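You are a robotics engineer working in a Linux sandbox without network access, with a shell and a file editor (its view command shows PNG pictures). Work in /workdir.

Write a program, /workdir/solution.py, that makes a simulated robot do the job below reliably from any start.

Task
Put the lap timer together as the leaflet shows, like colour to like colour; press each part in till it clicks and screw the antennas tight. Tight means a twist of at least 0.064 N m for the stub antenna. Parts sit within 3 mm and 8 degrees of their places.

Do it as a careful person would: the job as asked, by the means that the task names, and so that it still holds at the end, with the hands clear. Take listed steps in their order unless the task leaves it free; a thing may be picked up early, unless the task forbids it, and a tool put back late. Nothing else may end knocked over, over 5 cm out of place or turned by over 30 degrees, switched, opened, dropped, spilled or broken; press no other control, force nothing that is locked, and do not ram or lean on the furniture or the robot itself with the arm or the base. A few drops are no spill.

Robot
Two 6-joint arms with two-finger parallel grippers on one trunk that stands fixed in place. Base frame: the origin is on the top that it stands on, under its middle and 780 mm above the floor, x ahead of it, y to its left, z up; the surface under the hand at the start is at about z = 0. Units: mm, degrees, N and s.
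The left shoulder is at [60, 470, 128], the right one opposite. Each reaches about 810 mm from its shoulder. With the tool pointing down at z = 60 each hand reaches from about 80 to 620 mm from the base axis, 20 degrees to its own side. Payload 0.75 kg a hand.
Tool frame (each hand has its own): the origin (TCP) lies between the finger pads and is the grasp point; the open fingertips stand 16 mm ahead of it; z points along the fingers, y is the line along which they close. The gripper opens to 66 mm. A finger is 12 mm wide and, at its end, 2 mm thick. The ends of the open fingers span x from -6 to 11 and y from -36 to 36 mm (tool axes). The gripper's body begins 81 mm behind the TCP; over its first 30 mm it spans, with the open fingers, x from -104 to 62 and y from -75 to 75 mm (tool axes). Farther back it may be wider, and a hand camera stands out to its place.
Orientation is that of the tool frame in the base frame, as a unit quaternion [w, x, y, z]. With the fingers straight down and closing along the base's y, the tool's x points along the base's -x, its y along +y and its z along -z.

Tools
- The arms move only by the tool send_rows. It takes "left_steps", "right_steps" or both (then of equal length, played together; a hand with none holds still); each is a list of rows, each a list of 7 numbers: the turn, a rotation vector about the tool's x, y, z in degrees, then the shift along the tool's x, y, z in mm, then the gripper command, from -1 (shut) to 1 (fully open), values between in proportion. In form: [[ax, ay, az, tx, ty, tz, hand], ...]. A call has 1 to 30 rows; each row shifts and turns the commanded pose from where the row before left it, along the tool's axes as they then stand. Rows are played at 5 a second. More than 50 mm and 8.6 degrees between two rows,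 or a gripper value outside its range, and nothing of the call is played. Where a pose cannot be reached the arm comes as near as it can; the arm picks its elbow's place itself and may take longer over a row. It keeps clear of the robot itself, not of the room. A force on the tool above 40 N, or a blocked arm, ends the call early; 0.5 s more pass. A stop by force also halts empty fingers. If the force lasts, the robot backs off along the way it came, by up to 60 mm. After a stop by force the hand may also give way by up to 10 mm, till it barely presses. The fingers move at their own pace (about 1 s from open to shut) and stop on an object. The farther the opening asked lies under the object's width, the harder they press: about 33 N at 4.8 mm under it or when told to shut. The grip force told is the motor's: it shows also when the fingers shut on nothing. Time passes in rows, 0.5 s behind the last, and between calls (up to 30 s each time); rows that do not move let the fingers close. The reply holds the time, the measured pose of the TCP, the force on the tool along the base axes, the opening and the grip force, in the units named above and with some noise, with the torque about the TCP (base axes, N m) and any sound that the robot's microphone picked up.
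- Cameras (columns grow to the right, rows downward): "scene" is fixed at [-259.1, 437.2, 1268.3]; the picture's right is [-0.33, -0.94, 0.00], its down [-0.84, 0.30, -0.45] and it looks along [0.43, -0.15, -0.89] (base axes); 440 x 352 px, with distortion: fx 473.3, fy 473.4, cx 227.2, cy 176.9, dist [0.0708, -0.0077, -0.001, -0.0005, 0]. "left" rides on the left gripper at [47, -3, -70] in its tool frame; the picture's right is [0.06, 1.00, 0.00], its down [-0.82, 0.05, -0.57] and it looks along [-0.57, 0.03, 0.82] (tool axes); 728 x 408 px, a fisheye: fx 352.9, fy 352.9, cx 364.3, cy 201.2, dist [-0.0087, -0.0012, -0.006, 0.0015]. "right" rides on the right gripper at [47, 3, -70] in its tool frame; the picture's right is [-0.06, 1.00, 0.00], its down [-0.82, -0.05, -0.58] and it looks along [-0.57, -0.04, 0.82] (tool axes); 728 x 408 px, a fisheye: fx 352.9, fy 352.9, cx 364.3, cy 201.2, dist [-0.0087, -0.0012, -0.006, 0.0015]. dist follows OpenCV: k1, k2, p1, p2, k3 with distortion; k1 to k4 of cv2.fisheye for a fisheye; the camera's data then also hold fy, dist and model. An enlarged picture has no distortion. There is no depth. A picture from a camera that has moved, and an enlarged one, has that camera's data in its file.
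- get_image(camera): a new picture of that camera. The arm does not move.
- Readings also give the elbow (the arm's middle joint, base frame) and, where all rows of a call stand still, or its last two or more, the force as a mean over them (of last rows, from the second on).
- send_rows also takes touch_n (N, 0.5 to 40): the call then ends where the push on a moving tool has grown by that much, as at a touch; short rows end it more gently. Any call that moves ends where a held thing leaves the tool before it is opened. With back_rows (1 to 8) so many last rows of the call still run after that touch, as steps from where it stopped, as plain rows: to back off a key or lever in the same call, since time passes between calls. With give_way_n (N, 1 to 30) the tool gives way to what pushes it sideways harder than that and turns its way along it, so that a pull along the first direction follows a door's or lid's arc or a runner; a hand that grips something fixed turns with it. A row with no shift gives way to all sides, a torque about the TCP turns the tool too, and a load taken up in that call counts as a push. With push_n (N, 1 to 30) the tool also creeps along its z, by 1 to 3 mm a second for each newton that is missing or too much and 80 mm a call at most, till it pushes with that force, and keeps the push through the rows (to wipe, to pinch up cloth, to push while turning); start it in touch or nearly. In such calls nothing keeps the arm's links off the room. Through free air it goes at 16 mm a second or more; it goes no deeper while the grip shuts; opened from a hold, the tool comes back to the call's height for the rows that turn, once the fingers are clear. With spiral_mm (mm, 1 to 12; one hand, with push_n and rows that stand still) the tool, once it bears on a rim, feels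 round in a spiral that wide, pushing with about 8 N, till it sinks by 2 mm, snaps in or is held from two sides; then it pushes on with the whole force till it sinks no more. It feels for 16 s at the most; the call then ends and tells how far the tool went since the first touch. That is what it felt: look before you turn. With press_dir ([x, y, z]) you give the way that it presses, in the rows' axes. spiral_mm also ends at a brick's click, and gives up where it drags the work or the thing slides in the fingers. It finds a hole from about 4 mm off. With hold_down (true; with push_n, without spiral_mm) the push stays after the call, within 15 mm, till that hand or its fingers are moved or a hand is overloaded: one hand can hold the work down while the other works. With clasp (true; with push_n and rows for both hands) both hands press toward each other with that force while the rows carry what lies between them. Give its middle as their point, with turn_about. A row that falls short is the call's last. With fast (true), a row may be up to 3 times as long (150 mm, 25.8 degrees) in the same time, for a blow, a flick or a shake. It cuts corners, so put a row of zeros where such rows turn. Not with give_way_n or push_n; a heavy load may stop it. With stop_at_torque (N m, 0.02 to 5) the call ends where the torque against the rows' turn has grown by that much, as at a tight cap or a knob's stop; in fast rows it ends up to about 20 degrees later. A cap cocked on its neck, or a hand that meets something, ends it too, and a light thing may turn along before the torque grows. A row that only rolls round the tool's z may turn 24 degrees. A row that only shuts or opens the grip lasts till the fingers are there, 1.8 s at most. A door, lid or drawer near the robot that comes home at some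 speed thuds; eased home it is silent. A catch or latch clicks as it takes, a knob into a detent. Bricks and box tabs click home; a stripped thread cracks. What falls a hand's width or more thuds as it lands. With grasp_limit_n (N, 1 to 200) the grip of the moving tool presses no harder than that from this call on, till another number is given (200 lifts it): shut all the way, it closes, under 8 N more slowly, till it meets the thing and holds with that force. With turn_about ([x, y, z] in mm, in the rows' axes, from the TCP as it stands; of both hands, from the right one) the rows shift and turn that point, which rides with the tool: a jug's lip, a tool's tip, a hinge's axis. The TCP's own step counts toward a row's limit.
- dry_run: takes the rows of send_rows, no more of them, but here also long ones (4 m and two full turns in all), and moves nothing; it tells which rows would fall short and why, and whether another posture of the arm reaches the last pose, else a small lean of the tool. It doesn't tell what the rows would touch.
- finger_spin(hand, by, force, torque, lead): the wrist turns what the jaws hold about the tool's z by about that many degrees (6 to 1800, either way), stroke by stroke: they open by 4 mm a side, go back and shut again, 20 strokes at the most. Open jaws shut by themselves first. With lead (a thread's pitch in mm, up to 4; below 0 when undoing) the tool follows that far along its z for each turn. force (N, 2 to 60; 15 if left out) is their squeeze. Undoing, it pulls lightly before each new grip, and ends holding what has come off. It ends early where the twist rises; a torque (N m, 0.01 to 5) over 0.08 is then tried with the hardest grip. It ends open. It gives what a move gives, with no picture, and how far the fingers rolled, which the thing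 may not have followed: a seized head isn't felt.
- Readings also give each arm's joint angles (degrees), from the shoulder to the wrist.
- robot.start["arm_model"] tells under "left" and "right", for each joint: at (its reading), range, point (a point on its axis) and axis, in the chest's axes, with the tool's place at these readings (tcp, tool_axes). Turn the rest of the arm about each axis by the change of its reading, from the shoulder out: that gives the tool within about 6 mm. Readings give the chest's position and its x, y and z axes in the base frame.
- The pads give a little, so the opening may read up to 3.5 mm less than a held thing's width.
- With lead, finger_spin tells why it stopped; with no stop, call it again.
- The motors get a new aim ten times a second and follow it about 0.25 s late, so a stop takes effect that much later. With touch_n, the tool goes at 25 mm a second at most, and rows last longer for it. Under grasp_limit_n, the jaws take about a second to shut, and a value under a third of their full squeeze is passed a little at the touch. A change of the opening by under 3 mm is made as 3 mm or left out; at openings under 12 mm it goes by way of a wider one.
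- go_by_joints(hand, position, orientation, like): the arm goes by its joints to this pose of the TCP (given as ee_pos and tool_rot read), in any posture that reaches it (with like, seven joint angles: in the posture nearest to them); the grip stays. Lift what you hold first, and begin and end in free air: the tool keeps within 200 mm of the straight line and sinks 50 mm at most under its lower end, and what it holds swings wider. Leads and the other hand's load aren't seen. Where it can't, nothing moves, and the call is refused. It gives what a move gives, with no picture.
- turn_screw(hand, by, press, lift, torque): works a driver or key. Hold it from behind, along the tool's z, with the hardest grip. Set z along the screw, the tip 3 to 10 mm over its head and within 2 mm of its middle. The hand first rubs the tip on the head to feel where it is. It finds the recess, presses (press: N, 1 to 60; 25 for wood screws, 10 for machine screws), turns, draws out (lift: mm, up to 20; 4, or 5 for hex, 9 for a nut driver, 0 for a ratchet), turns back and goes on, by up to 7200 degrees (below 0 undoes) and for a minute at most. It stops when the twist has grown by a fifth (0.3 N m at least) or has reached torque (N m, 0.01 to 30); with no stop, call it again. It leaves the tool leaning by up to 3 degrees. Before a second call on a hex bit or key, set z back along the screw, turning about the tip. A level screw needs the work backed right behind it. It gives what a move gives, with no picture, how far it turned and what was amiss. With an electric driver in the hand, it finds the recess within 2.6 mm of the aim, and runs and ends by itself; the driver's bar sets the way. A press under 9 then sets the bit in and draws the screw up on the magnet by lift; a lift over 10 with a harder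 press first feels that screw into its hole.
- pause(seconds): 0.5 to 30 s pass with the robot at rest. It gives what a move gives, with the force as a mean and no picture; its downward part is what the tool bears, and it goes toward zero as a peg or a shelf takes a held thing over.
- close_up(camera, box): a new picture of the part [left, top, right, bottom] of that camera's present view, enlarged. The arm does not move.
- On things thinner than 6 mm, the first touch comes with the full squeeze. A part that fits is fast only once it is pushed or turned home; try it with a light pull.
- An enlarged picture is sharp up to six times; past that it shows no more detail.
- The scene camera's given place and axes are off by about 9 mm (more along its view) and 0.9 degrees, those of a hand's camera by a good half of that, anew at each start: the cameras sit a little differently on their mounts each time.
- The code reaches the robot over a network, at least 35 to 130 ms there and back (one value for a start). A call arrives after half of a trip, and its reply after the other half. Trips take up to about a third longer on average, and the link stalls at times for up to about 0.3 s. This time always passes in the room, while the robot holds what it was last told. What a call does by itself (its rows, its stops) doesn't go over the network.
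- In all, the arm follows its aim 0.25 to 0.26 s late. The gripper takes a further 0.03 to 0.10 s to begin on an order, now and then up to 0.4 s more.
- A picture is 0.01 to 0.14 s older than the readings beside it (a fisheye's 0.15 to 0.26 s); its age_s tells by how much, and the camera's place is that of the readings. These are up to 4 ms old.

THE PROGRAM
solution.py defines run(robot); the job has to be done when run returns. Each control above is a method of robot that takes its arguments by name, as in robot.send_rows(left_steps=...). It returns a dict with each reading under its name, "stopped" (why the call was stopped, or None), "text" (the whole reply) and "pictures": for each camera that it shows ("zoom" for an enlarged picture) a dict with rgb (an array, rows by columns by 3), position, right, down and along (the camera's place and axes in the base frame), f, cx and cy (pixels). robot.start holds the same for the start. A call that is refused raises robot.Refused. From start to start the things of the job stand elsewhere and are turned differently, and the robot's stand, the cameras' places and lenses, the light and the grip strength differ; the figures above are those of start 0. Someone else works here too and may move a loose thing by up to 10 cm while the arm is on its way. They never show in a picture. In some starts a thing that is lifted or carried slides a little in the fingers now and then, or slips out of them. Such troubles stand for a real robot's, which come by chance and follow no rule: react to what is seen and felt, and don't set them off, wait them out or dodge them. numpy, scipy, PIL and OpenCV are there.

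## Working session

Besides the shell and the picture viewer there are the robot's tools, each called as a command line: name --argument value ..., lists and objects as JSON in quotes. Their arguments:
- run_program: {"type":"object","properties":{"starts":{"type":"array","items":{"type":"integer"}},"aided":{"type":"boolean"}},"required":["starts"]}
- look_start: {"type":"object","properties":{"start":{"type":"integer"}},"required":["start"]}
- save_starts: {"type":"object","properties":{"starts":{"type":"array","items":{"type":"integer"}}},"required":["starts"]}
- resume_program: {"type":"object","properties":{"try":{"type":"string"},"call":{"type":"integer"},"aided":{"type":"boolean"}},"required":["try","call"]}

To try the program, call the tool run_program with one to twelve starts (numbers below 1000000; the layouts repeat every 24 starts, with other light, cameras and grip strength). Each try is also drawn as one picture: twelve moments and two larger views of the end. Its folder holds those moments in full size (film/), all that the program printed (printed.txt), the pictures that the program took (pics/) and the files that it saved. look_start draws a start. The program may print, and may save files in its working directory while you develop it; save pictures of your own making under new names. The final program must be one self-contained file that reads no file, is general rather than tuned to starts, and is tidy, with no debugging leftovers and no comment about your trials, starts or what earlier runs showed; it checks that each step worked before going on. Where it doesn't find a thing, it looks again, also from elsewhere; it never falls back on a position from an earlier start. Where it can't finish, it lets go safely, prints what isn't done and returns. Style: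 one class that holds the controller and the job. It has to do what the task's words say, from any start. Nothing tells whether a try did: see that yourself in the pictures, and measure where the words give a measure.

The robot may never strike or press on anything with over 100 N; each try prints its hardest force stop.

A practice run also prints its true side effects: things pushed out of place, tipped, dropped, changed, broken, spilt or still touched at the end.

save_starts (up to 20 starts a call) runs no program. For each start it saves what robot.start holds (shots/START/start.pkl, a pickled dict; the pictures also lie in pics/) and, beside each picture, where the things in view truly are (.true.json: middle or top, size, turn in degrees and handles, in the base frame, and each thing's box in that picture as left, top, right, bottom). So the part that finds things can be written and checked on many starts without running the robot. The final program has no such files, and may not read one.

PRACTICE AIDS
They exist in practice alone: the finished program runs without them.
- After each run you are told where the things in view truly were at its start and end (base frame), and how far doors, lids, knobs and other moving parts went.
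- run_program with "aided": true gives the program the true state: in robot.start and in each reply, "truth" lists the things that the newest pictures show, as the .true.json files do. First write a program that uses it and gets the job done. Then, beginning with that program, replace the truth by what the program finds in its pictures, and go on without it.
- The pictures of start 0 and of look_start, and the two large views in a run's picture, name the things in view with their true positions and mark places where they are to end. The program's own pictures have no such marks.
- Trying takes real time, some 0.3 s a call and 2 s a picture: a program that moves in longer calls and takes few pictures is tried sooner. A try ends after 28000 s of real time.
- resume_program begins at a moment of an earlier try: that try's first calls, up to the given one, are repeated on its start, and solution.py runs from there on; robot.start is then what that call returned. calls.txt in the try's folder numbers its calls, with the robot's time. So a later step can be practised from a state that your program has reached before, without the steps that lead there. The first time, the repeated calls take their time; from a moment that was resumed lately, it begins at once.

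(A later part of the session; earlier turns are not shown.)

```bash
cd /workdir/dev; cat p2_models.py; cat dbg.py x2.py b.sh brief.sh ed.py off.py show.py
```

```text
# The hand and the things of the job

SLOTS = dict(red=57, yellow=19, green=-19, blue=-57)
RACK_SLOTS = dict(yellow=69, blue=23, red=-23, green=-69)
POSTS = ((66, 69), (22, 23), (-22, -23), (-66, -69))
HOLDERS = (39, -39)


def finger_solids(width):
    """The two fingers, in the tool's frame; only their ends count in a fit."""
    tip = [(x, y, 16) for x in (8.9, -1.1) for y in (-0.1, 1.6)]
    middle = [(x, y, -20) for x in (16, -14.1) for y in (3.5, 17.8)]
    root = [(x, y, z) for x in (24, -26) for y in (7, 29) for z in (-52, -73)]
    return [(np.array([(x, side * (width / 2 + y), z) for x, y, z in points]), "black", weight)
            for side in (-1, 1) for points, weight in ((tip + middle, 1), (middle + root, 0))]


@lru_cache
def hand_points(width):
    """Points on the whole hand, in the tool's frame."""
    body = (block(-2, 0, 66, 152, -110, -73), block(51, 0, 22, 44, -92, -70), block(-75, 0, 80, 44, -143, -97))
    return wireframe(shape(finger_solids(width) + [(points, "black", 0) for points in body]))


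def thing(name, solids, key=None, rests=(((0, 0, 0), 360),), **details):
    """A thing with its pose on what carries it (on; None is the desk).

    key is the colour, middle and area of a patch to spot it by; rests are the turns in which it can lie,
    each with the span of headings that look different.
    """
    model = shape(solids)
    rests = [(lifted(frame(turn=turn), -apply(frame(turn=turn), model.points)[:, 2].min()), span) for turn, span in rests]
    usual = dict(name=name, model=model, key=key, rests=rests, pose=None, on=None, last_seen=None, cradle=None, tried=[],
                 threaded=False, done=False)
    return SimpleNamespace(**{**usual, **details})


def grips(pinch, depth, yaw=0, pitches=(0, 12, -12, 24, -24), shifts=(0,), rolls=(0,), along=1.0):
    """Ways to pinch a part at a point: the tool's pose in the part's frame before and after the fingers shut."""
    def tool(flip, pitch, shift, roll):
        return frame(pinch, (0, 0, yaw + flip)) @ DOWN @ frame(turn=(roll, pitch, 0)) @ frame((-along, shift, -depth))
    return [SimpleNamespace(open=tool(flip, pitch, shift, roll), shut=tool(flip, pitch, 0, 0), shift=shift,
                            cost=0.05 * pitch ** 2 + 0.05 * shift ** 2 + 0.3 * roll ** 2)
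            for flip, pitch, shift, roll in product((0, 180), pitches, shifts, rolls)]


def timer_base():
    """The base has its origin on the desk under its middle, and x towards the antenna posts."""
    solids = [(block(0.5, 0, 148.6, 172, 3, 10, 5, 0.85), "grey", 0.3),
              (block(59.4, 0, 30.8, 172, 10, 26.8, 5, 0.85), "grey", 0.5),
              (block(-18.5, 0, 104, 163, 10, 12.9), "board", 0),
              (block(-14.6, 27, 10.1, 58.6, 12.9, 20.35, 0.4, 0.4), "white", 1),
              (block(-14.6, 19, 3.45, 36.5, 20.33, 20.37), "hole", 1),
              (block(-14.6, 47, 3.45, 12.5, 20.33, 20.37), "hole", 1),
              (lathe(-13.6, -51, [(10, 12.9), (10, 19.25)]), "white", 1),
              (lathe(-13.6, -51, [(4.35, 19.23), (4.35, 19.27)]), "hole", 1)]
    solids += [(block(x, 0, 2.5, 164, 10, 18), "grey", 0) for x in (-69.75, 32.75)]
    solids += [(block(-18.5, y, 105, 2.5, 10, 18), "grey", 0) for y in (-80.75, 80.75)]
    for colour, y in SLOTS.items():
        solids += [(block(18.4, y, 10.1, 24.5, 12.9, 20.35, 0.4, 0.4), colour, 1),
                   (block(18.4, y, 3.48, 18.5, 20.33, 20.37), "hole", 1)]
    for y, _ in POSTS:
        solids += [(lathe(62.45, y, [(4.7, 26.8), (4.7, 28.45)], 12), "gold", 0.5),
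                   (lathe(62.45, y, [(3, 28.45), (3, 35), (2, 36)], 12), "gold", 1)]
    for y in HOLDERS:
        solids += [(block(-51.5, y, 24.8, 71.8, 12.9, 14.55), "black", 0),
                   (block(-51.5, y - 34.5, 24.8, 2.8, 14.55, 28.65, 0.4, 0.4), "red", 1),
                   (block(-51.5, y + 34.5, 24.8, 2.8, 14.55, 28.65), "black", 0)]
        solids += [(block(-51.5, y + at, a, b, 14.55, 14.6), "white", 1)
                   for at, a, b in ((-13.85, 1.8, 8.5), (-13.85, 8.5, 1.8), (14.05, 1.8, 10))]
    base = thing("base", solids, ("blue", (18.4, SLOTS["blue"], 19), 300))
    base.rests = [(frame(), 360)]
    return base


def parts_rack():
    return thing("rack", [(block(0, 0, 199.7, 189.8, 0, 14, 6, 0.8), "rack", 0.3)])


def leaflet():
    """The standing leaflet has its origin under the middle of its front foot."""
    wedge = np.array([(x, y, z) for x, z in ((0, 0), (134, 265), (193, 0)) for y in (-210, 210)])
    return thing("leaflet", [(wedge, "white", 0)])


def wall():
    return thing("wall", [(block(100, 0, 200, 2400, 0, 900), "white", 0)])


def card(colour):
    """A receiver card; like the other upright parts, it has its origin at the end that goes in."""
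    solids = [(np.vstack([block(0, 0, 8.7, 25.8, 31, 39, 1, 1), block(0, 0, 6.7, 23.8, 30, 31)]), colour, 1),
              (block(0, 0, 2.8, 25.7, 9, 30), colour, 1), (block(0, 0, 9, 19.6, 12.2, 29.4, 0.3, 0.3), "silver", 0.5),
              (block(0, 0, 2.8, 18, 0, 9), colour, 0.5)]
    return thing(f"{colour} card", solids, (colour, (0, 0, 35), 300), [((0, 90, 0), 360), ((90, 0, 0), 360)],
                 turns=[spin(0), spin(180)], grips=grips((0, 0, 35), 8), size=26, opening=42,
                 seat=frame((18.4, SLOTS[colour], 11.35)), entry=9, push=18, cradle=frame((-79, RACK_SLOTS[colour], 5)))


def processor():
    solids = [(block(0, 0, 2.8, 57.7, 9, 37.7), "pcb", 1), (block(-2.9, 11, 5.75, 25.9, 12, 34.5), "black", 0.5),
              (block(-2, -16.1, 4, 15.5, 22, 34), "silver", 0.5),
              (block(0, -8, 2.8, 36, 0, 9), "gold", 0), (block(0, 20, 2.8, 12, 0, 9), "gold", 0)]
    return thing("processor", solids, ("pcb", (0, 0, 24), 1000), [((0, 90, 0), 360), ((0, -90, 0), 360)],
                 turns=[spin(0)], grips=grips((0, 0, 32), 9), size=58, opening=66,
                 seat=frame((-14.6, 27, 11.35)), entry=9, push=20, cradle=frame((-32, 42, 5)))


def beeper():
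    solids = [(lathe(0, 0, [(11, 9), (11, 21.5), (10.5, 22)]), "black", 1), (lathe(0, 0, [(4, 0), (4, 9)]), "black", 0.3)]
    return thing("beeper", solids, ("black", (0, 0, 15), 520), [((0, 0, 0), 1)],
                 turns=[spin(a) for a in range(0, 360, 15)], grips=grips((0, 0, 16), 10), size=22, opening=42,
                 seat=frame((-13.6, -51, 10.25)), entry=9, push=20)


def cell(y):
    """A cell has its origin in its middle, and its red end towards -y."""
    solids = moved([(lathe(0, 0, [(9, -22.3), (9, 31.8), (8.3, 32.5)]), "purple", 1),
                    (lathe(0, 0, [(8.2, -32.5), (9.1, -31.6), (9.1, -22.3)]), "red", 1)], frame(turn=(-90, 0, 0)))
    return thing("cell", solids, ("purple", (0, 4.5, 0), 1000),
                 turns=[frame(turn=(0, a, 0)) for a in range(-32, 33, 8)], grips=grips((0, 0, 0), 11, 90), size=18,
                 opening=40, seat=frame((-51.5, y, 23.55)), entry=14, push=26)


def hood():
    solids = [(block(0, 0, 114, 172, 0, 46.5, 4.2, 1.8), "cream", 1), (block(0, 0, 15, 63.4, 46.5, 64, 2.8, 1.8), "orange", 1)]
    solids += [(block(0, side * y, 58.5, 1.9, 46.48, 46.52), "hole", 1) for side in (-1, 1) for y in range(48, 73, 6)]
    ways = grips((0, 0, 57), 9, 90, (0, 10, -10), (0, 10, -10, 19, -19), (0, 7, -7))
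    return thing("hood", solids, ("orange", (0, 0, 60), 1300), [((0, 0, 0), 180)],
                 turns=[spin(0), spin(180)], grips=ways, size=16, opening=40, seat=frame((-17.3, 0, 10.5)), entry=8, push=28)


def antenna(y, rack_y):
    solids = [(lathe(0, 0, [(4.95, 34), (8.05, 38.5), (8.05, 65.8), (6.07, 70)]), "black", 1),
              (lathe(0, 0, [(5.25, 11.3), (4.95, 34)]), "black", 1), (lathe(0, 0, [(6.4, 0), (6.4, 10.8)]), "brass", 1),
              (lathe(0, 0, [(6.4, 10.8), (6.1, 11.3)]), "gold", 0.5)]
    return thing("antenna", solids, ("black", (0, 0, 46), 700), [((0, 90, 0), 360)],
                 turns=[spin(a) for a in range(0, 360, 15)], grips=grips((0, 0, 60), 8, pitches=(0,), along=0), size=16,
                 opening=34, seat=frame((62.45, y, 28.2)), entry=7.8, threaded=True, cradle=frame((79.5, rack_y, 4.5)))


import pickle,time as _time,traceback
np.set_printoptions(precision=1,suppress=True,linewidth=200)
_KNOWN=('time','left_mean','hardest','stops so','left_ee','left_tool','left_force','left_torque','left_width','left_grip','left_joint ','left_elbow','right','chest','left joints allow')
_out=open('dbg.txt','w',buffering=1)
def say(*a): print(*a,file=_out)
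_fit=fit; _last=[None]; _all=[]
def fit(*a,**k):
    _last[0]=_fit(*a,**k); _all.append(_last[0]); return _last[0]
class Spy:
    def __init__(s,r): s.r=r; s.start=r.start; s.Refused=r.Refused; s.n=0; s.pic=None
    def __getattr__(s,k):
        def f(**kw):
            s.n+=1; o=getattr(s.r,k)(**kw)
            if k=='close_up': s.pic=o['pictures']['zoom']
            elif k not in('dry_run','get_image'):
                e=[l for l in o['text'].split('\n') if not l.startswith(_KNOWN)]
                if e: say('   ! call',s.n,str(e).replace('; the commanded pose is now the measured one','').replace('the left tool went since the first touch','went').replace(' (left hand)','').replace('it sank and bears again, or is held from two sides','sank'))
            return o
        return f
class D(LapTimerJob):
    def __init__(s,robot):
        s.log=[]; super().__init__(Spy(robot))
    def state(s,t=''):
        r=s.reply; say('  ',t,'#%d'%s.robot.n,'t',r['time'],'tool',twist(s.tool@DOWN),'F',r.get('left_mean force',r['left_force']),'T',r['left_torque'],'w',r['left_width'],'elb',r['left_elbow'][1])
    def look(s,box=NEAR):
        v=super().look(box); p=dict(s.robot.pic); p['rgb']=cv2.imencode('.jpg',p['rgb'][...,::-1],[1,97])[1]
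        s.log.append(dict(pic=p,hold=s.hold,call=s.robot.n,read=s.read,lean=s.lean,rise=s.rise,mount=s.mount,gain=s.gain,width=s.width,q=s.reply['left_joint angles'],
            things=[(t.name,s.pose_of(t),'hand' if t.on is s.hand else t.on and t.on.name) for t in [s.base,s.rack,*s.parts,*s.room]]))
        return v
    def calibrate_mount(s):
        o=super().calibrate_mount(); say('mount %.2f'%_last[0].score,twist(s.mount@inv(s.nominal_mount))); return o
    def locate(s,v,h,*a,**k):
        o=super().locate(v,h,*a,**k); say('    p%d'%(len(s.log)-1),h.name,'%.2f %d'%(_last[0].score,_last[0].count),twist(h.pose)[[0,1,5]],'lean',s.lean[:2],'rise %.1f'%s.rise,'' if o else 'FAILED'); return o
    def seek(s,v,i):
        t=_time.time(); o=super().seek(v,i); say('    p%d seek'%(len(s.log)-1),i.name,'%.2f'%o[0],None if o[1] is None else twist(o[1]),'%.0fs'%(_time.time()-t)); return o
    def sight(s,p,*a):
        try: super().sight(p,*a)
        finally: say('    p%d sight'%(len(s.log)-1),'%.2f %d'%(_last[0].score,_last[0].count),None if p.pose is None else twist(p.pose))
    def check_hold(s,v):
        h=s.hold; del _all[:]; o=super().check_hold(v); s.hs=' '.join('%.2f'%f.score for f in _all[:2])+(' multi %.2f'%max(f.score for f in _all) if len(_all)>2 else '')+(' SLID' if s.hold is not h else '')
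        if not o: say('       held',s.hs,'FAILED')
        return o
    def check_seat(s,p):
        o=super().check_seat(p); say('    seat %.2f %d'%(_last[0].score,_last[0].count),twist(p.pose),'off %.1f'%o); return o
    def stroke(s,*a):
        o=super().stroke(*a); say('    stroke',a[1:],'%.0f'%o[0],o[1],'w',s.sw,'T',s.st,twist(s.tool@DOWN)[:5]); return o
    def roll(s,*a,**k):
        o=super().roll(*a,**k); s.st=s.reply['left_torque']; s.sw=s.width; return o
    def move(s,g,*a,**k):
        if k.get('touching'): say('      peck from',s.offset(s.held.seat),'#%d'%s.robot.n)
        return super().move(g,*a,**k)
    def set_down(s):
        say('SET DOWN'); super().set_down()
    def gauge(s,*a,**k):
        o=super().gauge(*a,**k); h=s.held; say('       held',s.hs,twist(DOWN@h.pose),'miss',o); return o
    def choose_grip(s,p,*a,**k):
        t=_time.time(); g=super().choose_grip(p,*a,**k); say('   grip cost %.0f'%g.cost,'tool',twist(s.pose_of(p)@g.open@DOWN),'open',g.opening,'%.1fs'%(_time.time()-t)); return g
    def travel(s,g,*a,**k):
        t=_time.time(); o=super().travel(g,*a,**k); s.state('travelled %.0fs'%(_time.time()-t)); return o
    def set_grip(s,w,force=200):
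        super().set_grip(w,force)
        if w==0 and force==200: s.state('grip'); 
    def push(s,*a,**k):
        s.state('before'); o=super().push(*a,**k); s.state('pushed'); return o
    def install(s,p):
        say('=====',p.name,'#%d'%s.robot.n,'p%d'%len(s.log))
        try: return super().install(p)
        except RuntimeError as e: say('TROUBLE',e); raise
    def survey(s):
        super().survey(); say('room',[twist(t.pose)[[0,1,5]] for t in s.room[1:]])
    def truth(s,name):
        return [(t['centre'],t['yaw'],t['tilt'],t['foot_top_z']) for t in s.robot.get_image(camera='left').get('truth',[]) if name in t['name']]
    def go(s,f):
        try: f()
        except Exception: say(traceback.format_exc()); print(traceback.format_exc()[-600:])
        finally: pickle.dump(s.log,open('log.pkl','wb'))
def run(robot):
    j=D(robot); j.go(j.run)
#!/bin/bash
cd /workdir/dev; cat p1_vision.py p2_models.py p3_job.py dbg.py $1 > ../solution.py; python3 -m py_compile ../solution.py && echo built
#!/bin/bash
# brief.sh DIR: one line per part
awk '/^=====/{printf "\n%s %s %s %s:",$2,$3,$4,$5} /peck from/{gsub(/.*from/,""); gsub(/#.*/,""); gsub(/ +/," "); printf " P%s",$0; pk=1; next} pk&&/held/{h=$2; gsub(/.*miss/,""); gsub(/ +/," "); printf "->%s(%s)",$0,h; pk=0} /SLID/{printf " SLID"} /snap/{printf " snap"} /FAILED/{printf " F"} /    seat/{gsub(/ +/," "); printf "%s",$0} /TROUBLE/{printf " %s",$0} /stroke/{n=$0; sub(/.*\) /,"",n); sub(/ w .*/,"",n); sub(/ False/,"",n); sub(/ True/,"T",n); printf " %s",n} /SET DOWN/{printf " SETDOWN"} /Traceback/{printf " CRASH"} /limit|blocked|leant|left the tool|slip|thud|crack/{printf " [%s]",substr($0,4,90)}' $1/dbg.txt; echo
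def sub(f,a,b):
    s=open(f).read(); assert s.count(a)==1,(a,s.count(a)); open(f,'w').write(s.replace(a,b))
def method(name,text,f='p3_job.py'):
    """replace a whole method (or function when text is not indented)"""
    import re
    s=open(f).read(); ind='    ' if text.startswith('    ') or not text else ''
    m=re.search(r'^'+ind+r'def '+name+r'\(.*?(?=\n\n+'+ind+r'[^ \n]|\n\n\n|\Z)',s,re.S|re.M); assert m,name
    open(f,'w').write(s[:m.start()]+text.rstrip('\n')+s[m.end():] if text else s[:m.start()]+s[m.end()+2:])
"""offline harness: replays recorded survey pictures"""
import sys,pickle,json,glob,time
sys.path.insert(0,'/workdir')
from mont import mont
exec(''.join(open('/workdir/dev/'+f).read() for f in('p1_vision.py','p2_models.py','p3_job.py')))
np.set_printoptions(precision=1,suppress=True,linewidth=170)
def truth(n):
    T=json.load(open(glob.glob('/workdir/shots/%d/pics/*scene*.true.json'%(n%24))[0])); return T if isinstance(T,list) else T.get('things',T)
def picture(l): return dict(rgb=l['rgb'],right=l['told'][:3,0],down=l['told'][:3,1],along=l['told'][:3,2],position=l['told'][:3,3],f=l['f'],cx=l['centre'][0],cy=l['centre'][1])
class Fake:
    def __init__(s,n,log): s.start=pickle.load(open('/workdir/shots/%d/start.pkl'%n,'rb')); s.log=log; s.queue=[]
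    def close_up(s,camera,box): return dict(pictures=dict(zoom=picture(s.log[s.queue.pop(0)])))
def overlay(view,rgb,items,box=None,s=1,gain=1.3):
    x,y,w,h=box or (0,0,*view.size)
    im=cv2.resize(cv2.convertScaleAbs(rgb[y:y+h,x:x+w,::-1],alpha=gain),None,fx=s,fy=s,interpolation=cv2.INTER_CUBIC)
    for k,(M,p) in enumerate(items):
        m=outline(view,M,p,[t for i,t in enumerate(items) if i!=k])
        for q in (project(view,apply(p,m.points))-(x,y)+0.5)*s-0.5: cv2.circle(im,(int(q[0]*8),int(q[1]*8)),6,(255,255,0),-1,cv2.LINE_AA,3)
    return im
_logs={}
def getlog(run):
    if run not in _logs: _logs[run]=pickle.load(open(glob.glob('/workdir/runs/'+run+'*/log.pkl')[0],'rb'))
    return _logs[run]
def restore(run,i,state=None):
    """job, view, rgb as they were at look i (things as believed at look `state`)"""
    log=getlog(run); l=log[i]; j=LapTimerJob(Fake(0,[]))
    j.read,j.lean,j.rise,j.mount,j.gain,j.width=l['read'],l['lean'],l['rise'],l['mount'],l['gain'],l['width']
    j.hold=l.get('hold'); j.levels=[(j.read[:3,3],j.lean,j.rise)]; j.reply=dict(j.reply); j.reply['left_joint angles']=l['q']
    T=log[i if state is None else state]['things']; items=[j.base,j.rack,*j.parts,*j.room]
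    if len(T)>len(items): j.room+=[wall(),leaflet()]; items=[j.base,j.rack,*j.parts,*j.room]
    for it,(n,p,on) in zip(items,T):
        on=dict(hand=j.hand,base=j.base,rack=j.rack).get(on)
        j.put(it,p,on if p is not None else None)
    rgb=np.ascontiguousarray(cv2.imdecode(l['pic']['rgb'],1)[...,::-1]); v=make_view(dict(l['pic'],rgb=rgb),j.gain)
    v.camera,v.fingers=j.tool@j.mount,shape(finger_solids(j.width)); return j,v,rgb
def draw(j,v,rgb,items,box=None,s=1,gain=1.3,label=''):
    x,y,w,h=box or (0,0,*v.size)
    im=cv2.resize(cv2.convertScaleAbs(rgb[y:y+h,x:x+w,::-1],alpha=gain),None,fx=s,fy=s,interpolation=cv2.INTER_CUBIC if s>=1 else cv2.INTER_AREA)
    for it in items:
        p=inv(v.camera)@j.pose_of(it); m=outline(v,j.whole(it),p,j.backdrop(v,it)); px=project(v,apply(p,m.points))
        if not len(px): continue
        o,st=match(v,m,px,2)
        for q,good in zip((px-(x,y)+0.5)*s-0.5,(st>0.5)&(abs(o)<1.5)): cv2.circle(im,(int(q[0]*8),int(q[1]*8)),6,(255,255,0) if good else (255,0,255),-1,cv2.LINE_AA,3)
    cv2.putText(im,label,(3,14),0,0.5,(0,255,255),1); return im
def sheet(ims,c=2):
    H=max(i.shape[0] for i in ims); W=max(i.shape[1] for i in ims); c=min(c,len(ims)); ims=list(ims)
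    while len(ims)%c: ims.append(ims[0]*0)
    ims=[np.pad(i,((0,H-i.shape[0]),(0,W-i.shape[1]),(0,0))) for i in ims]
    cv2.imwrite('/workdir/v/a.png',np.vstack([np.hstack(ims[k:k+c]) for k in range(0,len(ims),c)]))
"""show.py RUN p1 p2 ... [-s scale] [-c cols] [-b x y w h] [-raw]: logged looks with the believed outlines (state at the next look)"""
from off import *
import argparse
A=argparse.ArgumentParser(); A.add_argument('run'); A.add_argument('p',type=int,nargs='+'); A.add_argument('-s',type=float,default=0.5); A.add_argument('-c',type=int,default=4)
A.add_argument('-b',type=int,nargs=4); A.add_argument('-raw',action='store_true'); a=A.parse_args()
log=pickle.load(open(glob.glob('/workdir/runs/'+a.run+'*/log.pkl')[0],'rb'))
ims=[]
for i in a.p:
    l=log[i]; rgb=cv2.imdecode(l['pic']['rgb'],1)[...,::-1]
    x,y,w,h=a.b or (0,0,rgb.shape[1],rgb.shape[0])
    im=cv2.resize(cv2.convertScaleAbs(rgb[y:y+h,x:x+w,::-1],alpha=1.3),None,fx=a.s,fy=a.s,interpolation=cv2.INTER_AREA if a.s<1 else cv2.INTER_CUBIC)
    if not a.raw:
        for pts,col in l.get('drawn',[]):
            for q in (pts-(x,y)+0.5)*a.s-0.5: cv2.circle(im,(int(q[0]*8),int(q[1]*8)),4,col,-1,cv2.LINE_AA,3)
    cv2.putText(im,'p%d'%i,(3,14),0,0.5,(0,255,255),1); ims.append(im)
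H=max(i.shape[0] for i in ims); W=max(i.shape[1] for i in ims)
while len(ims)%min(a.c,len(ims)): ims.append(ims[0]*0)
ims=[np.pad(i,((0,H-i.shape[0]),(0,W-i.shape[1]),(0,0))) for i in ims]; c=min(a.c,len(ims))
cv2.imwrite('/workdir/v/a.png',np.vstack([np.hstack(ims[k:k+c]) for k in range(0,len(ims),c)])); print(rgb.shape)
```

```bash
cd /workdir/dev; sed -n 1,420p p3_job.py
```

```text
# The job

JOINTS = [0, 1, 3, 4, 5, 6]
FRICTION = np.array([0.16, 0.45, 0.3, 0.12, 0.18, 0.1])
AIMS = ((0, 0), (0, 0), (0.6, 0), (-0.6, 0), (0, 0.6), (0, -0.6), (1.2, 0), (-1.2, 0))
PINCH = frame((0, 0, 9))
PARKED = frame((300, -420, 260)) @ DOWN
SURVEY = [frame(spot, (0, tilt, 0)) @ DOWN for spot, tilt in (((370, 400, 260), 10), ((220, 170, 250), 15),
                                                              ((350, 90, 260), 10), ((410, 130, 260), -15))]


class LapTimerJob:
    """Controls the left arm and does the job. A step that goes wrong raises RuntimeError and is tried again."""

    def __init__(self, robot):
        self.robot, start = robot, robot.start
        self.arm = start["arm_model"]["left"]
        joints = np.array(self.arm["point"] + [self.arm["tcp"]])
        self.shoulder = joints[1] + start["chest position"]
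        self.links = norm(np.diff(joints[[1, 3, 5, 7]], axis=0), axis=1)
        self.held, self.hold, self.grip, self.slack, self.clicked = None, None, 1.0, np.zeros(6), False
        self.take_readings(start)
        self.nominal_mount = self.mount = inv(self.read) @ camera_pose(start["pictures"]["left"])
        self.lean, self.rise, self.levels, self.gain = np.zeros(3), 0.0, [], None

        self.base, self.rack, self.hood = timer_base(), parts_rack(), hood()
        self.antennas = [antenna(*post) for post in POSTS]
        self.parts = [*map(card, SLOTS), processor(), beeper(), *map(cell, HOLDERS), self.hood, *self.antennas]
        for part in self.parts:
            if part.cradle is not None:
                part.on, part.pose = self.rack, part.cradle
        self.hand = SimpleNamespace()
        foot = [(lathe(*self.shoulder[:2], [(r, 0), (r, top)], 8), "black", 0) for r, top in ((110, 20), (70, 130))]
        self.room = [thing("robot", foot + [(lathe(0, 0, [(70, 0), (70, 600)], 8), "grey", 0)], pose=frame())]

    # The arm

    def take_readings(self, reply):
        self.reply, self.width = reply, reply["left_width"]
        self.read = self.reading("left")

    def reading(self, side):
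        turn = Rotation.from_quat(np.roll(self.reply[side + "_tool_rot"], -1))
        return frame(self.reply[side + "_ee_pos"], turn.as_matrix())

    def bearing(self, pose):
        return np.degrees(np.arctan2(pose[1, 3] - self.shoulder[1], pose[0, 3] - self.shoulder[0]))

    def levelled(self, pose, sign=1):
        """A pose as read, corrected for the lean and height that the pictures showed; sign -1 is the way back."""
        lean = frame(turn=sign * apply(spin(self.bearing(pose)), self.lean))
        return frame(pose[:3, 3] + sign * self.rise * UP, (lean @ pose)[:3, :3])

    @property
    def tool(self):
        return self.levelled(self.read)

    def jacobian(self):
        chain, columns = frame(self.reply["chest position"]), []
        for j in JOINTS:
            axis, point = np.array(self.arm["axis"][j]), np.array(self.arm["point"][j])
            now = chain[:3, :3] @ axis
            columns.append(np.r_[np.radians(np.cross(now, self.read[:3, 3] - apply(chain, point))), now])
            turn = self.reply["left_joint angles"][j] - self.arm["at"][j]
            chain = chain @ frame(point) @ frame(turn=axis * turn) @ frame(-point)
        return np.array(columns).T

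    def line(self, start, goal, step):
        """Poses along a straight line, with the wrist turned the way that stays inside its range."""
        ends = [np.r_[p[:3, 3], plumb(-p[:3, 2]), wrap(heading(p @ DOWN) - self.bearing(p))] for p in (start, goal)]
        count = max(1, int(np.ceil(norm(ends[1][:3] - ends[0][:3]) / step)))
        while True:
            poses = np.array([frame(v[:3], v[3:6]) @ spin(v[6] + self.bearing(frame(v[:3]))) @ DOWN
                              for v in np.linspace(*ends, count + 1)])
            turn = np.degrees(Rotation.from_matrix((inv(poses[:-1]) @ poses[1:])[:, :3, :3]).magnitude()).max()
            if turn < 8.5:
                return poses
            count = int(count * turn / 8.5) + 1

    def rows(self, poses):
        steps = [twist(inv(a) @ b).tolist() for a, b in zip(poses, poses[1:])]
        return [step[3:] + step[:3] + [self.grip] for step in steps]

    def still(self, count):
        return [[0.0] * 6 + [self.grip]] * count

    def send(self, rows, **options):
        """Play rows; tells whether they all ran."""
        for first in range(0, len(rows), 30):
            self.take_readings(self.robot.send_rows(left_steps=rows[first:first + 30], **options))
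            self.clicked = self.clicked or "snap" in self.reply["text"]
            if self.reply["stopped"]:
                self.slack[:] = 0
                return False
        return True

    def move(self, goal, step=40, hold=1, touching=False):
        """Go straight to a pose. On short ways each joint is first sent on by as much as friction holds it back."""
        start, goal, jacobian = self.read, self.levelled(goal, -1), self.jacobian()
        turns, lead = np.linalg.solve(jacobian, gap(goal, start)), np.zeros(6)
        short = np.abs(turns).max() < 8
        if short:
            way = np.clip(turns * np.maximum(norm(jacobian[:3], axis=0), 0.6) / 0.8, -1, 1)
            lead = np.abs(way) * (np.sign(way) * FRICTION - self.slack)
        begin, end = (shifted(pose, jacobian @ lead) for pose in (start, goal))
        ran = self.send(self.rows([start, *self.line(begin, end, step)][not short:]) + self.still(hold))
        self.check_grip()
        if not ran:
            raise RuntimeError(f"the arm was stopped: {self.reply['stopped']}")
        self.slack = self.slack + lead + np.linalg.solve(self.jacobian(), gap(goal, self.read))
        if not touching:
            self.slack = np.clip(self.slack, -FRICTION, FRICTION)

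    def set_grip(self, width, force=200):
        self.grip = float(np.clip(width / 33 - 1, -1, 1))
        self.send(self.still(3), grasp_limit_n=force)

    def check_grip(self):
        part = self.held
        if part and self.reply["stopped"]:
            self.send(self.still(4))
        if part and self.width < part.size - 6:
            self.lose(part)
            raise RuntimeError(f"the {part.name} slipped out of the fingers")

    def park_right_arm(self):
        start = self.reading("right")
        way = gap(PARKED, start)
        count = 1 + int(max(norm(way[:3]) / 45, norm(way[3:]) / 8))
        poses = [shifted(start, change) for change in np.linspace(0, way, count + 1)]
        self.take_readings(self.robot.send_rows(right_steps=self.rows(poses)[:30]))

    # What is where

    def pose_of(self, item):
        if item.on is None:
            return item.pose
        carrier = self.tool if item.on is self.hand else item.on.pose
        return None if carrier is None else carrier @ item.pose

    def put(self, item, pose, on=None):
        item.on = on
        item.pose = pose if on is None else inv(self.tool if on is self.hand else on.pose) @ pose
        self.held = next((part for part in self.parts if part.on is self.hand), None)

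    def lose(self, item):
        item.last_seen = self.pose_of(item)
        self.put(item, None)

    def load(self, holder):
        return [part for part in self.parts if part.on is holder]

    def whole(self, item):
        """The model of a thing together with the parts that it holds."""
        load = [solid for part in self.load(item) for solid in moved(part.model.solids, part.pose)]
        return shape(item.model.solids + load) if load else item.model

    def known(self, *but):
        items = [self.base, self.rack, *self.parts, *self.room]
        return [item for item in items if not any(item is other for other in but) and self.pose_of(item) is not None]

    # Keeping clear

    def posture(self, poses):
        """The elbow's and the wrist's place for tool poses, and a cost for nearing the ends of the joints' ranges."""
        upper, fore, hand = self.links
        wrist = poses[:, :3, 3] - hand * poses[:, :3, 2]
        reach = wrist - self.shoulder
        span = norm(reach, axis=1)
        sink = angle(reach, UP) - np.degrees(np.arccos(np.clip((upper ** 2 + span ** 2 - fore ** 2) / (2 * upper * span), -1, 1)))
        radians = np.radians(sink)[:, None]
        elbow = self.shoulder + upper * (unit(reach * (1, 1, 0)) * np.sin(radians) + UP * np.cos(radians))
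        bend = angle(wrist - elbow, poses[:, :3, 2])
        roll = angle(np.cross(wrist - elbow, poses[:, :3, 2]), poses[:, :3, 1])
        beyond = [span - upper - fore + 12, 3 * (sink - 75), 25 - bend, 3 * (bend - 118), 0.4 * (roll - 145),
                  0.5 * (205 - norm(wrist[:, :2], axis=1))]
        return elbow, wrist, (np.maximum(beyond, 0) ** 2).sum(0) + 2e-4 * roll ** 2

    def crowding(self, poses, width, room, load=(), but=()):
        """A cost for each tool pose: the arm, the hand or its load comes closer to something than room, or strains."""
        poses = np.array(poses)
        hand = hand_points(round(width))
        points = np.vstack([hand, np.reshape(load, (-1, 3))])
        elbow, wrist, cost = self.posture(poses)
        points = np.einsum("nij,pj->npi", poses[:, :3, :3], points) + poses[:, None, :3, 3]
        points = np.concatenate([np.linspace(elbow, wrist, 6, axis=1), points], 1)
        margins = np.r_[90, [45] * 5, np.clip(-0.1 * hand[:, 2], 0, 8), np.zeros(len(load))] + room
        cost = cost + np.maximum(margins - 2 - points[..., 2], 0).max(1) ** 2
        for item in self.known(self.held, *but):
            own = apply(inv(self.pose_of(item)), points)
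            doubt = 12 if item.name in ("leaflet", "wall") else 0
            low, high = item.model.points.min(0), item.model.points.max(0)
            pose_index, point_index = np.nonzero(np.maximum(low - own, own - high).max(2) < margins + doubt)
            sides = own[pose_index, point_index] @ item.model.planes[:, :3].T + item.model.planes[:, 3]
            distance = np.maximum.reduceat(sides, item.model.first, axis=1).min(1)
            intrusion = np.zeros(len(poses))
            np.maximum.at(intrusion, pose_index, margins[point_index] + doubt - distance)
            cost += intrusion ** 2
        return cost

    def burden(self):
        return apply(self.held.pose, wireframe(self.held.model)) if self.held else ()

    def travel(self, goal):
        """Go up, across and down to a pose, by the lowest way that keeps clear of everything known."""
        def raised(pose, height):
            return lifted(pose, max(0.0, height - pose[2, 3]))

        start, width, load = self.tool, max(self.width, 33 * (self.grip + 1)), self.burden()
        middle = frame((270, 250, 0), (0, 0, heading(goal @ DOWN))) @ DOWN
        best = None
        for detour, height in product(([], [middle]), range(60, 261, 20)):
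            stops = [raised(pose, height) for pose in (start, *detour, goal)]
            poses = np.vstack([self.line(a, b, 20) for a, b in zip(stops, stops[1:])])
            cost = self.crowding(poses, width, 18, load).max() + 0.1 * height + 30 * len(detour)
            if best is None or cost < best[0]:
                best = cost, stops
            if best[0] < 0.1 * height + 10:
                break
        for stop in best[1] + [goal]:
            if norm(gap(stop, self.tool)) > 4:
                self.move(stop, hold=stop is goal)
        self.recall_level()

    # Seeing

    def look(self, box=NEAR):
        picture = self.robot.close_up(camera="left", box=box)["pictures"]["zoom"]
        if self.gain is None:
            self.gain = white_balance(picture["rgb"])
        view = make_view(picture, self.gain)
        self.read = camera_pose(picture) @ inv(self.nominal_mount)
        view.camera, view.fingers = self.tool @ self.mount, shape(finger_solids(self.width))
        return view

    def calibrate_mount(self):
        """Find out how the camera sits on the hand, from the fingers in its picture."""
        view, spread = self.look(), np.diag(np.square([5, 5, 5, 0.3, 0.3, 0.3]))
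        tries = [fit(view, view.fingers, inv(self.nominal_mount @ frame((0, 0, depth))), spread, search=70)
                 for depth in range(-12, 13, 4)]
        found = fit(view, view.fingers, max(tries, key=lambda t: t.score).pose, spread)
        self.mount = inv(found.pose)
        return found.score > 0.75

    def backdrop(self, view, item):
        others = self.known(item, *self.load(item))
        return [(view.fingers, inv(self.mount))] + [(o.model, inv(view.camera) @ self.pose_of(o)) for o in others]

    def recall_level(self):
        """Take the lean and height last seen from about here; gives how many degrees that may be off."""
        if not self.levels:
            return 4.0
        spot, self.lean, self.rise = min(reversed(self.levels), key=lambda level: norm(level[0] - self.read[:3, 3]) // 60)
        return 0.4 + 0.008 * norm(spot - self.read[:3, 3])

    def level_spread(self, pose, doubt, deviations):
        hand = leeway(pose, frame(self.tool[:3, 3]), doubt * np.array([0, 0, 2, 1, 1, 0]))
        return hand + leeway(pose, pose, deviations)

    def locate(self, view, holder, search, least=0.45):
        """Refresh the pose of the base or the rack. They stand level, so this also levels the arm's readings."""
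        spread = self.level_spread(holder.pose, self.recall_level(), (15, 15, 0.1, 0.05, 0.05, 5))
        view.camera = self.tool @ self.mount
        found = fit(view, self.whole(holder), inv(view.camera) @ holder.pose, spread, self.backdrop(view, holder), search)
        if found.score < least or found.count < 40:
            return False
        self.lean = self.lean - apply(spin(-self.bearing(self.read)), plumb((view.camera @ found.pose)[:3, 2]))
        self.rise -= (self.tool @ self.mount @ found.pose)[2, 3]
        self.levels.append((self.read[:3, 3], self.lean, self.rise))
        view.camera = self.tool @ self.mount
        seen = view.camera @ found.pose
        holder.pose = frame((*seen[:2, 3], 0), (0, 0, heading(seen)))
        return True

    def confirm(self, view, holder, search):
        """Make sure that the base or the rack stands where it stood, and refresh its pose."""
        if self.locate(view, holder, search, 0.6):
            return
        score, pose = self.seek(view, holder)
        elsewhere = score > 0.6 and norm(gap(pose, holder.pose)[:2]) > 15
        if elsewhere or not self.locate(view, holder, search, 0.35):
            self.lose(holder)
            raise RuntimeError(f"the {holder.name} is not where it was")

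    def guesses(self, view, item):
        """Poses that would put a thing's key patch on a patch of that colour that nothing known accounts for."""
        keys = [item.key] if item.key else []
        keys += [(part.key[0], apply(part.pose, part.key[1]), part.key[2]) for part in self.load(item)]
        eye, others = view.camera[:3, 3], self.known(item, *self.load(item))
        for colour, point, area in [key for key in keys if key[0] != "black"][::-1][:4] or keys[-1:]:
            taken = [apply(self.pose_of(o), o.key[1]) - eye for o in others if o.key and o.key[0] == colour]
            for middle, pixels in zip(*blobs(view, colour)):
                ray = rays_of(view, middle)
                way = view.camera[:3, :3] @ ray
                if way[2] > -0.3 or any(norm(np.cross(way, spot)) < 16 for spot in taken):
                    continue
                heights = {o.name: eye[2] + way[2] * cast(o.model, inv(view.camera) @ self.pose_of(o), ray[None])[0][0]
                           for o in others}
                floor = max(0.0, *(heights.pop(name, 0.0) for name in ("base", "rack", "hood")))
                size = pixels * ((floor - eye[2]) / way[2] / view.f) ** 2 * ray[2] ** 3 / area
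                if max(heights.get(o.name, 0) for o in self.room) > 25 or not 0.2 < size < 3:
                    continue
                poses = [lifted(spin(yaw) @ rest, floor) for rest, span in item.rests for yaw in range(0, span, 12)]
                spots = [apply(pose, point) for pose in poses]
                yield [frame(eye + way * (spot[2] - eye[2]) / way[2] - spot) @ pose for pose, spot in zip(poses, spots)]

    def seek(self, view, item):
        """Search a whole picture for a thing; gives the best score and pose."""
        def refine(pose, others, spans):
            spread = leeway(pose, frame(pose[:3, 3]), (8, 8, 4, 3, 3, 6))
            return fit(view, model, inv(view.camera) @ pose, spread, others, spans=spans)

        model, backdrop, best = self.whole(item), self.backdrop(view, item), (0.0, None)
        for poses in self.guesses(view, item):
            rough = [refine(pose, backdrop[:1], (int(view.f / 25), 4)) for pose in poses]
            for found in sorted(rough, key=lambda f: -f.score * f.count ** 0.5)[:2]:
                found = refine(view.camera @ found.pose, backdrop, (12, 8, 5, 3, 3, 3))
                pose = view.camera @ found.pose
                score = found.score * min(1.0, found.count / (0.6 * len(outline(view, model, found.pose, ()).points) + 10))
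                if item.last_seen is not None:
                    score -= min(0.1, 0.001 * norm(pose[:3, 3] - item.last_seen[:3, 3]))
                if score > best[0]:
                    best = score, pose
            if best[0] > 0.7 and self.load(item):
                break
        return best

    def spot(self, view, item, least=0.6):
        score, pose = self.seek(view, item)
        if score < least:
            return False
        self.put(item, pose)
        if item is self.base or item is self.rack:
            item.pose = frame((*pose[:2, 3], 0), (0, 0, heading(pose)))
            self.locate(view, item, 30)
        return True

    def add_pale_face(self, views, item, pale, wood, xs, ys, yaws):
        """Place a wall or the leaflet where its probe points best fall on pale and on wooden parts of the pictures."""
        probes, signs = np.array(pale + wood, float), np.r_[np.ones(len(pale)), -np.ones(len(wood))]
        spots, maps, scores = np.array(list(product(xs, ys, [0]))), [paleness(view) for view in views], []
        for yaw in yaws:
            points = spots[:, None] + apply(spin(yaw), probes)
            scores.append(sum(sample(image, project(view, apply(inv(view.camera), points)), cv2.BORDER_CONSTANT) @ signs
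                              for view, image in zip(views, maps)))
        turn, spot = np.unravel_index(np.argmax(scores), np.shape(scores))
        item.pose = frame(spots[spot], (0, 0, yaws[turn]))
        self.room.append(item)

    def map_room(self, views):
        offsets, along = (5, 12, 25), range(-300, 301, 30)
        face, desk = [(0, y, z) for y in along for z in offsets], [(-x, y, 0) for y in along for x in offsets]
        self.add_pale_face(views, wall(), face, desk, [350], range(580, 900, 3), range(86, 95))
        face = [(0.506 * z, y, z) for y in np.linspace(-205, 205, 11) for z in (3, 9, 30)]
        desk = [(-x, y, 0) for y in np.linspace(-205, 205, 11) for x in (4, 10, 18)]
        for side, z, offset in product((-1, 1), (4, 25, 50), (5, 14)):
            face.append((0.506 * z, side * (210 - offset), z))
            desk.append((0.506 * z, side * (210 + offset), z))
        self.add_pale_face(views, leaflet(), face, desk, range(340, 600, 5), range(0, 480, 8), range(-24, 25, 2))

    def overview(self):
        """A wide picture, levelled on the base and the rack where it shows them."""
        view = self.look(WIDE)
        for holder in (self.base, self.rack):
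            if holder.pose is None:
                self.spot(view, holder)
            else:
                self.locate(view, holder, 25, 0.6)
        return view

    def survey(self):
        views, calibrated = [], False
        for pose in SURVEY:
            self.move(pose)
            calibrated = calibrated or self.calibrate_mount()
            views.append(self.overview())
        self.map_room(views)
        for part in self.parts:
            if part.pose is None:
                score, pose = max((self.seek(view, part) for view in views), key=lambda result: result[0])
                if score > 0.55:
                    self.put(part, pose)

    def find(self, item):
        """Look for a thing around the place where it was last seen, then all over the desk."""
        last = item.last_seen
        places = [] if last is None else [(*last[:2, 3], yaw) for yaw in (0, 70, -70)]
        places += [(x, y, 0) for x, y in ((300, 290), (200, 160), (300, 30), (450, 60), (400, 230), (300, 460), (190, 300))]
        if not self.held:
            self.grip = 1.0
        for x, y, yaw in places:
            poses = [backed(frame((x, y, 0), (a, b, 0)) @ spin(yaw + turn) @ DOWN, 200)
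                     for a, b, turn in product((0, -15, 15, 30), (0, -15, 15, -30, 30), (0, -35))]
            slant = [0.01 * angle(pose[:3, 2], -UP) ** 2 for pose in poses]
            self.travel(poses[np.argmin(self.crowding(poses, 66, 18, self.burden()) + slant)])
            view = self.overview()
            if item.pose is not None or self.spot(view, item):
                return
        raise RuntimeError(f"the {item.name} was not found")

    # Taking parts

    def strain(self, part, tools, width):
        """A cost for each tool pose at a part or its place: lack of room there and on the way in, and slant."""
        slant = angle(np.array(tools)[:, :3, 2], -UP)
        costs = [self.crowding([backed(tool, back) for tool in tools], width, 5, but=[part]) for back in (0, 45)]
        return costs[0] + 0.3 * costs[1] + 0.03 * slant ** 2 + np.where(slant > 56, np.inf, 0)

    def choose_grip(self, part):
        """The grip that best suits both the place where a part lies and the place where it goes."""
        pose, choices = self.pose_of(part), []
        for grip in part.grips:
            opening = min(66, part.opening + 2 * abs(grip.shift))
            tools = [pose @ turn @ grip.open for turn in part.turns]
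            costs = self.strain(part, tools, opening) + [60 * sum(norm(gap(t, old)) < 15 for old in part.tried) for t in tools]
            placing = self.strain(part, [self.base.pose @ part.seat @ turn @ grip.shut for turn in part.turns], part.size + 5)
            tool = inv(pose) @ tools[costs.argmin()]
            choices.append(SimpleNamespace(cost=costs.min() + placing.min() + grip.cost, opening=opening, open=tool,
```

```bash
cd /workdir/dev; sed -n '421,$p' p3_job.py
```

```text
                                           shut=tool @ inv(grip.open) @ grip.shut))
        best = min(choices, key=lambda choice: choice.cost)
        if np.isinf(best.cost):
            self.lose(part)
            raise RuntimeError(f"the {part.name} lies so that it cannot be gripped")
        return best

    def sight(self, part, search):
        """Take a close look at a part that is about to be gripped."""
        view, deviations = self.look(), (10, 10, 4, 4, 4, 8)
        if part.on is not None:
            self.confirm(view, part.on, search)
            deviations, search = (1.5, 1.5, 1, 0.7, 0.7, 2), 0
        pose = self.pose_of(part)
        spread = leeway(pose, frame(apply(pose, part.key[1])), deviations)
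        found = fit(view, part.model, inv(view.camera) @ pose, spread, self.backdrop(view, part), search)
        if found.score < 0.45:
            self.lose(part)
            raise RuntimeError(f"the {part.name} is not where it was")
        self.put(part, view.camera @ found.pose, part.on)

    def reach_round(self, part, grip):
        """Bring the open fingers round a part, by sight; gives the shift and turn that they are still off by."""
        for back in (24, 5, 0, 0, 0):
            self.move(backed(self.pose_of(part) @ grip, back), 12)
            if back != 5:
                self.sight(part, 20)
            miss = twist(inv(self.tool) @ self.pose_of(part) @ grip)
            if back == 0 and norm(miss[:3]) < 1.2:
                break
        part.tried.append(self.pose_of(part) @ grip)
        if norm(miss[:3]) > 3.5:
            raise RuntimeError(f"the hand did not get to the {part.name}")
        return miss

    def pick(self, part):
        grip = self.choose_grip(part)
        self.grip = grip.opening / 33 - 1
        self.travel(backed(self.pose_of(part) @ grip.open, 55 if part.on else 85))
        if part.on is None:
            self.lose(part)
            if not self.spot(self.look(), part, 0.55):
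                raise RuntimeError(f"the {part.name} is not where it was")
            grip = self.choose_grip(part)
            self.grip = grip.opening / 33 - 1
            self.travel(backed(part.pose @ grip.open, 55))
        self.sight(part, 70)
        miss = self.reach_round(part, grip.open)
        self.set_grip(0)
        if abs(self.width + 1.3 - part.size) > 3:
            self.set_grip(grip.opening)
            raise RuntimeError(f"the fingers missed the {part.name}")
        self.hold = frame((miss[0], 0, miss[2]), (0, miss[4], 0)) @ inv(grip.shut)
        self.put(part, self.tool @ self.hold, self.hand)
        self.move(lifted(self.tool, 25), 8, 0)

    def check_hold(self, view):
        """Measure how the part sits in the fingers. A slide is believed where it fits the picture clearly better."""
        def refit(pose, deviations, search):
            return fit(view, part.model, inv(self.mount) @ pose, leeway(pose, PINCH, deviations), others, search)

        part, others, loose = self.held, self.backdrop(view, self.held), (2, 0.7, 2, 1.5, 5, 2)
        found, slid = refit(self.hold, (0.5, 0.3, 0.5, 0.6, 0.7, 0.6), 0), [refit(self.hold, loose, 25)]
        if max(found.score, slid[0].score) < 0.5:
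            slid += [refit(PINCH @ frame((0, 0, drop), (0, swing, 0)) @ inv(PINCH) @ self.hold, loose, 25)
                     for swing, drop in product(range(-90, 91, 15), (-5, 0, 6))]
        best = max(slid, key=lambda result: result.score * result.count)
        if best.score > 0.5 and best.score * best.count > 1.3 * found.score * found.count:
            found, self.hold = best, self.mount @ best.pose
        part.pose = self.mount @ found.pose
        return found.score > 0.35

    def let_go(self, part):
        self.set_grip(part.size + 6)
        self.move(backed(self.tool, 20), 8, 0)
        self.move(backed(self.tool, 30))

    def set_down(self):
        """Lay the held part on a free spot of the desk."""
        part = self.held
        radius = norm(apply(inv(PINCH) @ part.pose, part.model.points), axis=1).max()
        ring = np.vstack([lathe(0, 0, [(r, 10)], 12) for r in np.linspace(0, radius + 10, 4)])
        tools = [frame((x, y, 30)) @ DOWN for x, y in product(range(190, 420, 20), range(60, 560, 20))]
        costs = self.crowding(tools, 66, 10, ring) + [0.01 * norm(gap(tool, self.tool)[:2]) for tool in tools]
        self.travel(lifted(tools[costs.argmin()], min(radius, 70)))
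        self.send(self.rows(self.line(self.read, lifted(self.read, 19 - self.tool[2, 3]), 6)), touch_n=4)
        self.lose(part)
        self.let_go(part)

    # Fitting parts

    def over(self, place, height):
        """The tool's pose that holds the part at a height over the mouth of its place on the base."""
        return lifted(self.base.pose @ place @ inv(self.held.pose), self.held.entry + height)

    def offset(self, place):
        return self.pose_of(self.held)[:3, 3] - (self.base.pose @ place)[:3, 3] - self.held.entry * UP

    def gauge(self, place, search):
        """Look at the held part and the base together; gives the part's offset from the mouth of its place."""
        part = self.held
        view = self.look(WIDE if part is self.hood else NEAR)
        self.confirm(view, self.base, search)
        if not self.check_hold(view):
            self.set_down()
            raise RuntimeError(f"the {part.name} has shifted in the fingers")
        return self.offset(place)

    def line_up(self, part):
        """Bring the held part over its seat; gives that place, turned as the part will sit in it."""
        places = [part.seat @ turn for turn in part.turns]
        costs = self.strain(part, [self.over(place, 0) for place in places], part.size + 5)
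        if costs.min() > 2000:
            self.set_down()
            raise RuntimeError(f"the {part.name} cannot be fitted as it is held")
        place = places[costs.argmin()]
        self.travel(self.over(place, 30))
        self.gauge(place, 50)
        for height in (12, 5):
            self.move(self.over(place, height), 10)
            self.gauge(place, 0)
        return place

    def enter(self, part, place):
        """Lower the held part lightly into the mouth of its seat; where it lands on the rim, lift it and aim anew."""
        for x, y in AIMS:
            aim = frame((x, y, 0)) @ place
            for _ in range(6):
                self.move(self.over(aim, 1.5), 5)
                miss = self.offset(aim)
                if norm(miss[:2]) < 0.45 and abs(miss[2] - 1.5) < 1:
                    break
            self.move(self.over(aim, -3), 1.5, touching=True)
            miss = self.gauge(place, 0)
            if miss[2] < -1.7 and norm(miss[:2]) < 2:
                return
        self.move(lifted(self.tool, 15), 5)
        raise RuntimeError(f"the {part.name} did not go into its place")

    def push(self, force):
        """Press downward. The soft arm yields outward under load, so the press is aimed a little inward."""
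        way = unit(-UP - 0.3 * apply(spin(self.bearing(self.read)), (1, 0, 0)))
        self.send(self.still(12), push_n=force, press_dir=(way @ self.tool[:3, :3]).tolist())
        self.slack[:] = 0
        self.check_grip()

    def check_seat(self, part):
        """Look at a part that the hand has left on the base; gives how far it is from its seat."""
        view = self.look(WIDE if part is self.hood else NEAR)
        self.locate(view, self.base, 20)
        pose = self.pose_of(part)
        spread = leeway(pose, pose, (0.4, 0.4, 1, 2, 2, 2))
        found = fit(view, part.model, inv(view.camera) @ pose, spread, self.backdrop(view, part), 12)
        if found.score > 0.5:
            self.put(part, view.camera @ found.pose, self.base)
        return norm(part.pose[:3, 3] - part.seat[:3, 3])

    def press_in(self, part):
        place = self.line_up(part)
        self.clicked = False
        self.enter(part, place)
        for force in (part.push, 30):
            if not self.clicked:
                self.push(force)
        if not self.clicked:
            self.move(lifted(self.tool, part.entry + 10), 5)
            raise RuntimeError(f"the {part.name} did not click")
        self.put(part, self.base.pose @ place, self.base)
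        part.done = True
        self.let_go(part)
        self.check_seat(part)

    def set_on_post(self, part):
        """Set an antenna on its post and start it on the thread."""
        place = self.line_up(part)
        self.enter(part, place)
        self.push(4)
        turn = [*(-8 * part.pose[:3, 2]).tolist(), 0.0, 0.0, 0.0, self.grip]
        self.send([turn] * 6, turn_about=part.pose[:3, 3].tolist(), stop_at_torque=0.06)
        self.put(part, lifted(self.base.pose @ place, 2.5), self.base)
        self.let_go(part)

    def roll(self, degrees, step, **options):
        """Turn the hand about its own axis; gives how far it turned."""
        count, before = int(abs(degrees) / step) + 1, self.reply["left_joint angles"][6]
        self.send([[0.0, 0.0, degrees / count, 0.0, 0.0, 0.0, self.grip]] * count, **options)
        return before - self.reply["left_joint angles"][6]

    def stroke(self, part, span, step, force, torque):
        """Take a new grip on an antenna and turn it; gives how far, and whether the twist rose to the torque."""
        self.roll(self.reply["left_joint angles"][6] - span / 2, 23)
        self.set_grip(0, force)
        if abs(self.width + 1 - part.size) > 4:
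            self.set_grip(part.opening)
            self.lose(part)
            raise RuntimeError("the antenna left its post")
        turned = self.roll(span, step, stop_at_torque=torque)
        stiff = "torque" in (self.reply["stopped"] or "")
        self.set_grip(part.size + 9)
        return turned, stiff

    def screw_tight(self, part):
        grip = inv(part.pose) @ frame(part.pose[:3, 3], (0, 0, self.bearing(self.pose_of(part)))) @ part.grips[0].shut
        self.grip = (part.size + 9) / 33 - 1
        self.travel(backed(self.pose_of(part) @ grip, 40))
        self.sight(part, 30)
        self.reach_round(part, grip)
        total, tight = 0, False
        while not tight and total < 2000:
            turned, stiff = self.stroke(part, 220, 12, 18, 0.05)
            total += turned
            tight = stiff and self.stroke(part, 40, 2, 28, 0.09)[1]
        self.put(part, self.base.pose @ part.seat, self.base)
        self.let_go(part)
        if not tight or self.check_seat(part) > 2.5:
            raise RuntimeError("the antenna did not come tight")
        part.done = True

    # The whole job

    def install(self, part):
        for holder in (self.base, part.on):
            if holder is not None and holder is not self.hand and holder.pose is None:
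                self.find(holder)
        if part.pose is None:
            self.find(part)
        if part.on is not self.base:
            if self.held is not part:
                self.pick(part)
            self.set_on_post(part) if part.threaded else self.press_in(part)
        if part.threaded:
            self.screw_tight(part)

    def withdraw(self):
        if self.held:
            self.set_down()
        self.travel(SURVEY[0])

    def attempt(self, step, *arguments):
        """Try a step; where it goes wrong, say so and take the empty hand out of the way."""
        try:
            step(*arguments)
            return True
        except (RuntimeError, self.robot.Refused) as trouble:
            print(f"Trouble: {trouble}.")
            if not self.held and self.tool[2, 3] < 150:
                self.send(self.rows(self.line(self.read, backed(self.read, 45), 12)))
            return False

    def run(self):
        self.park_right_arm()
        if any(self.attempt(self.survey) for _ in range(2)):
            for part in self.parts:
                if not any(self.attempt(self.install, part) or part.done for _ in range(6)):
                    break
        any(self.attempt(self.withdraw) for _ in range(2))
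        left = [part.name for part in self.parts if not part.done]
        print("Not fitted: " + ", ".join(left) + "." if left else "The lap timer is put together.")
```

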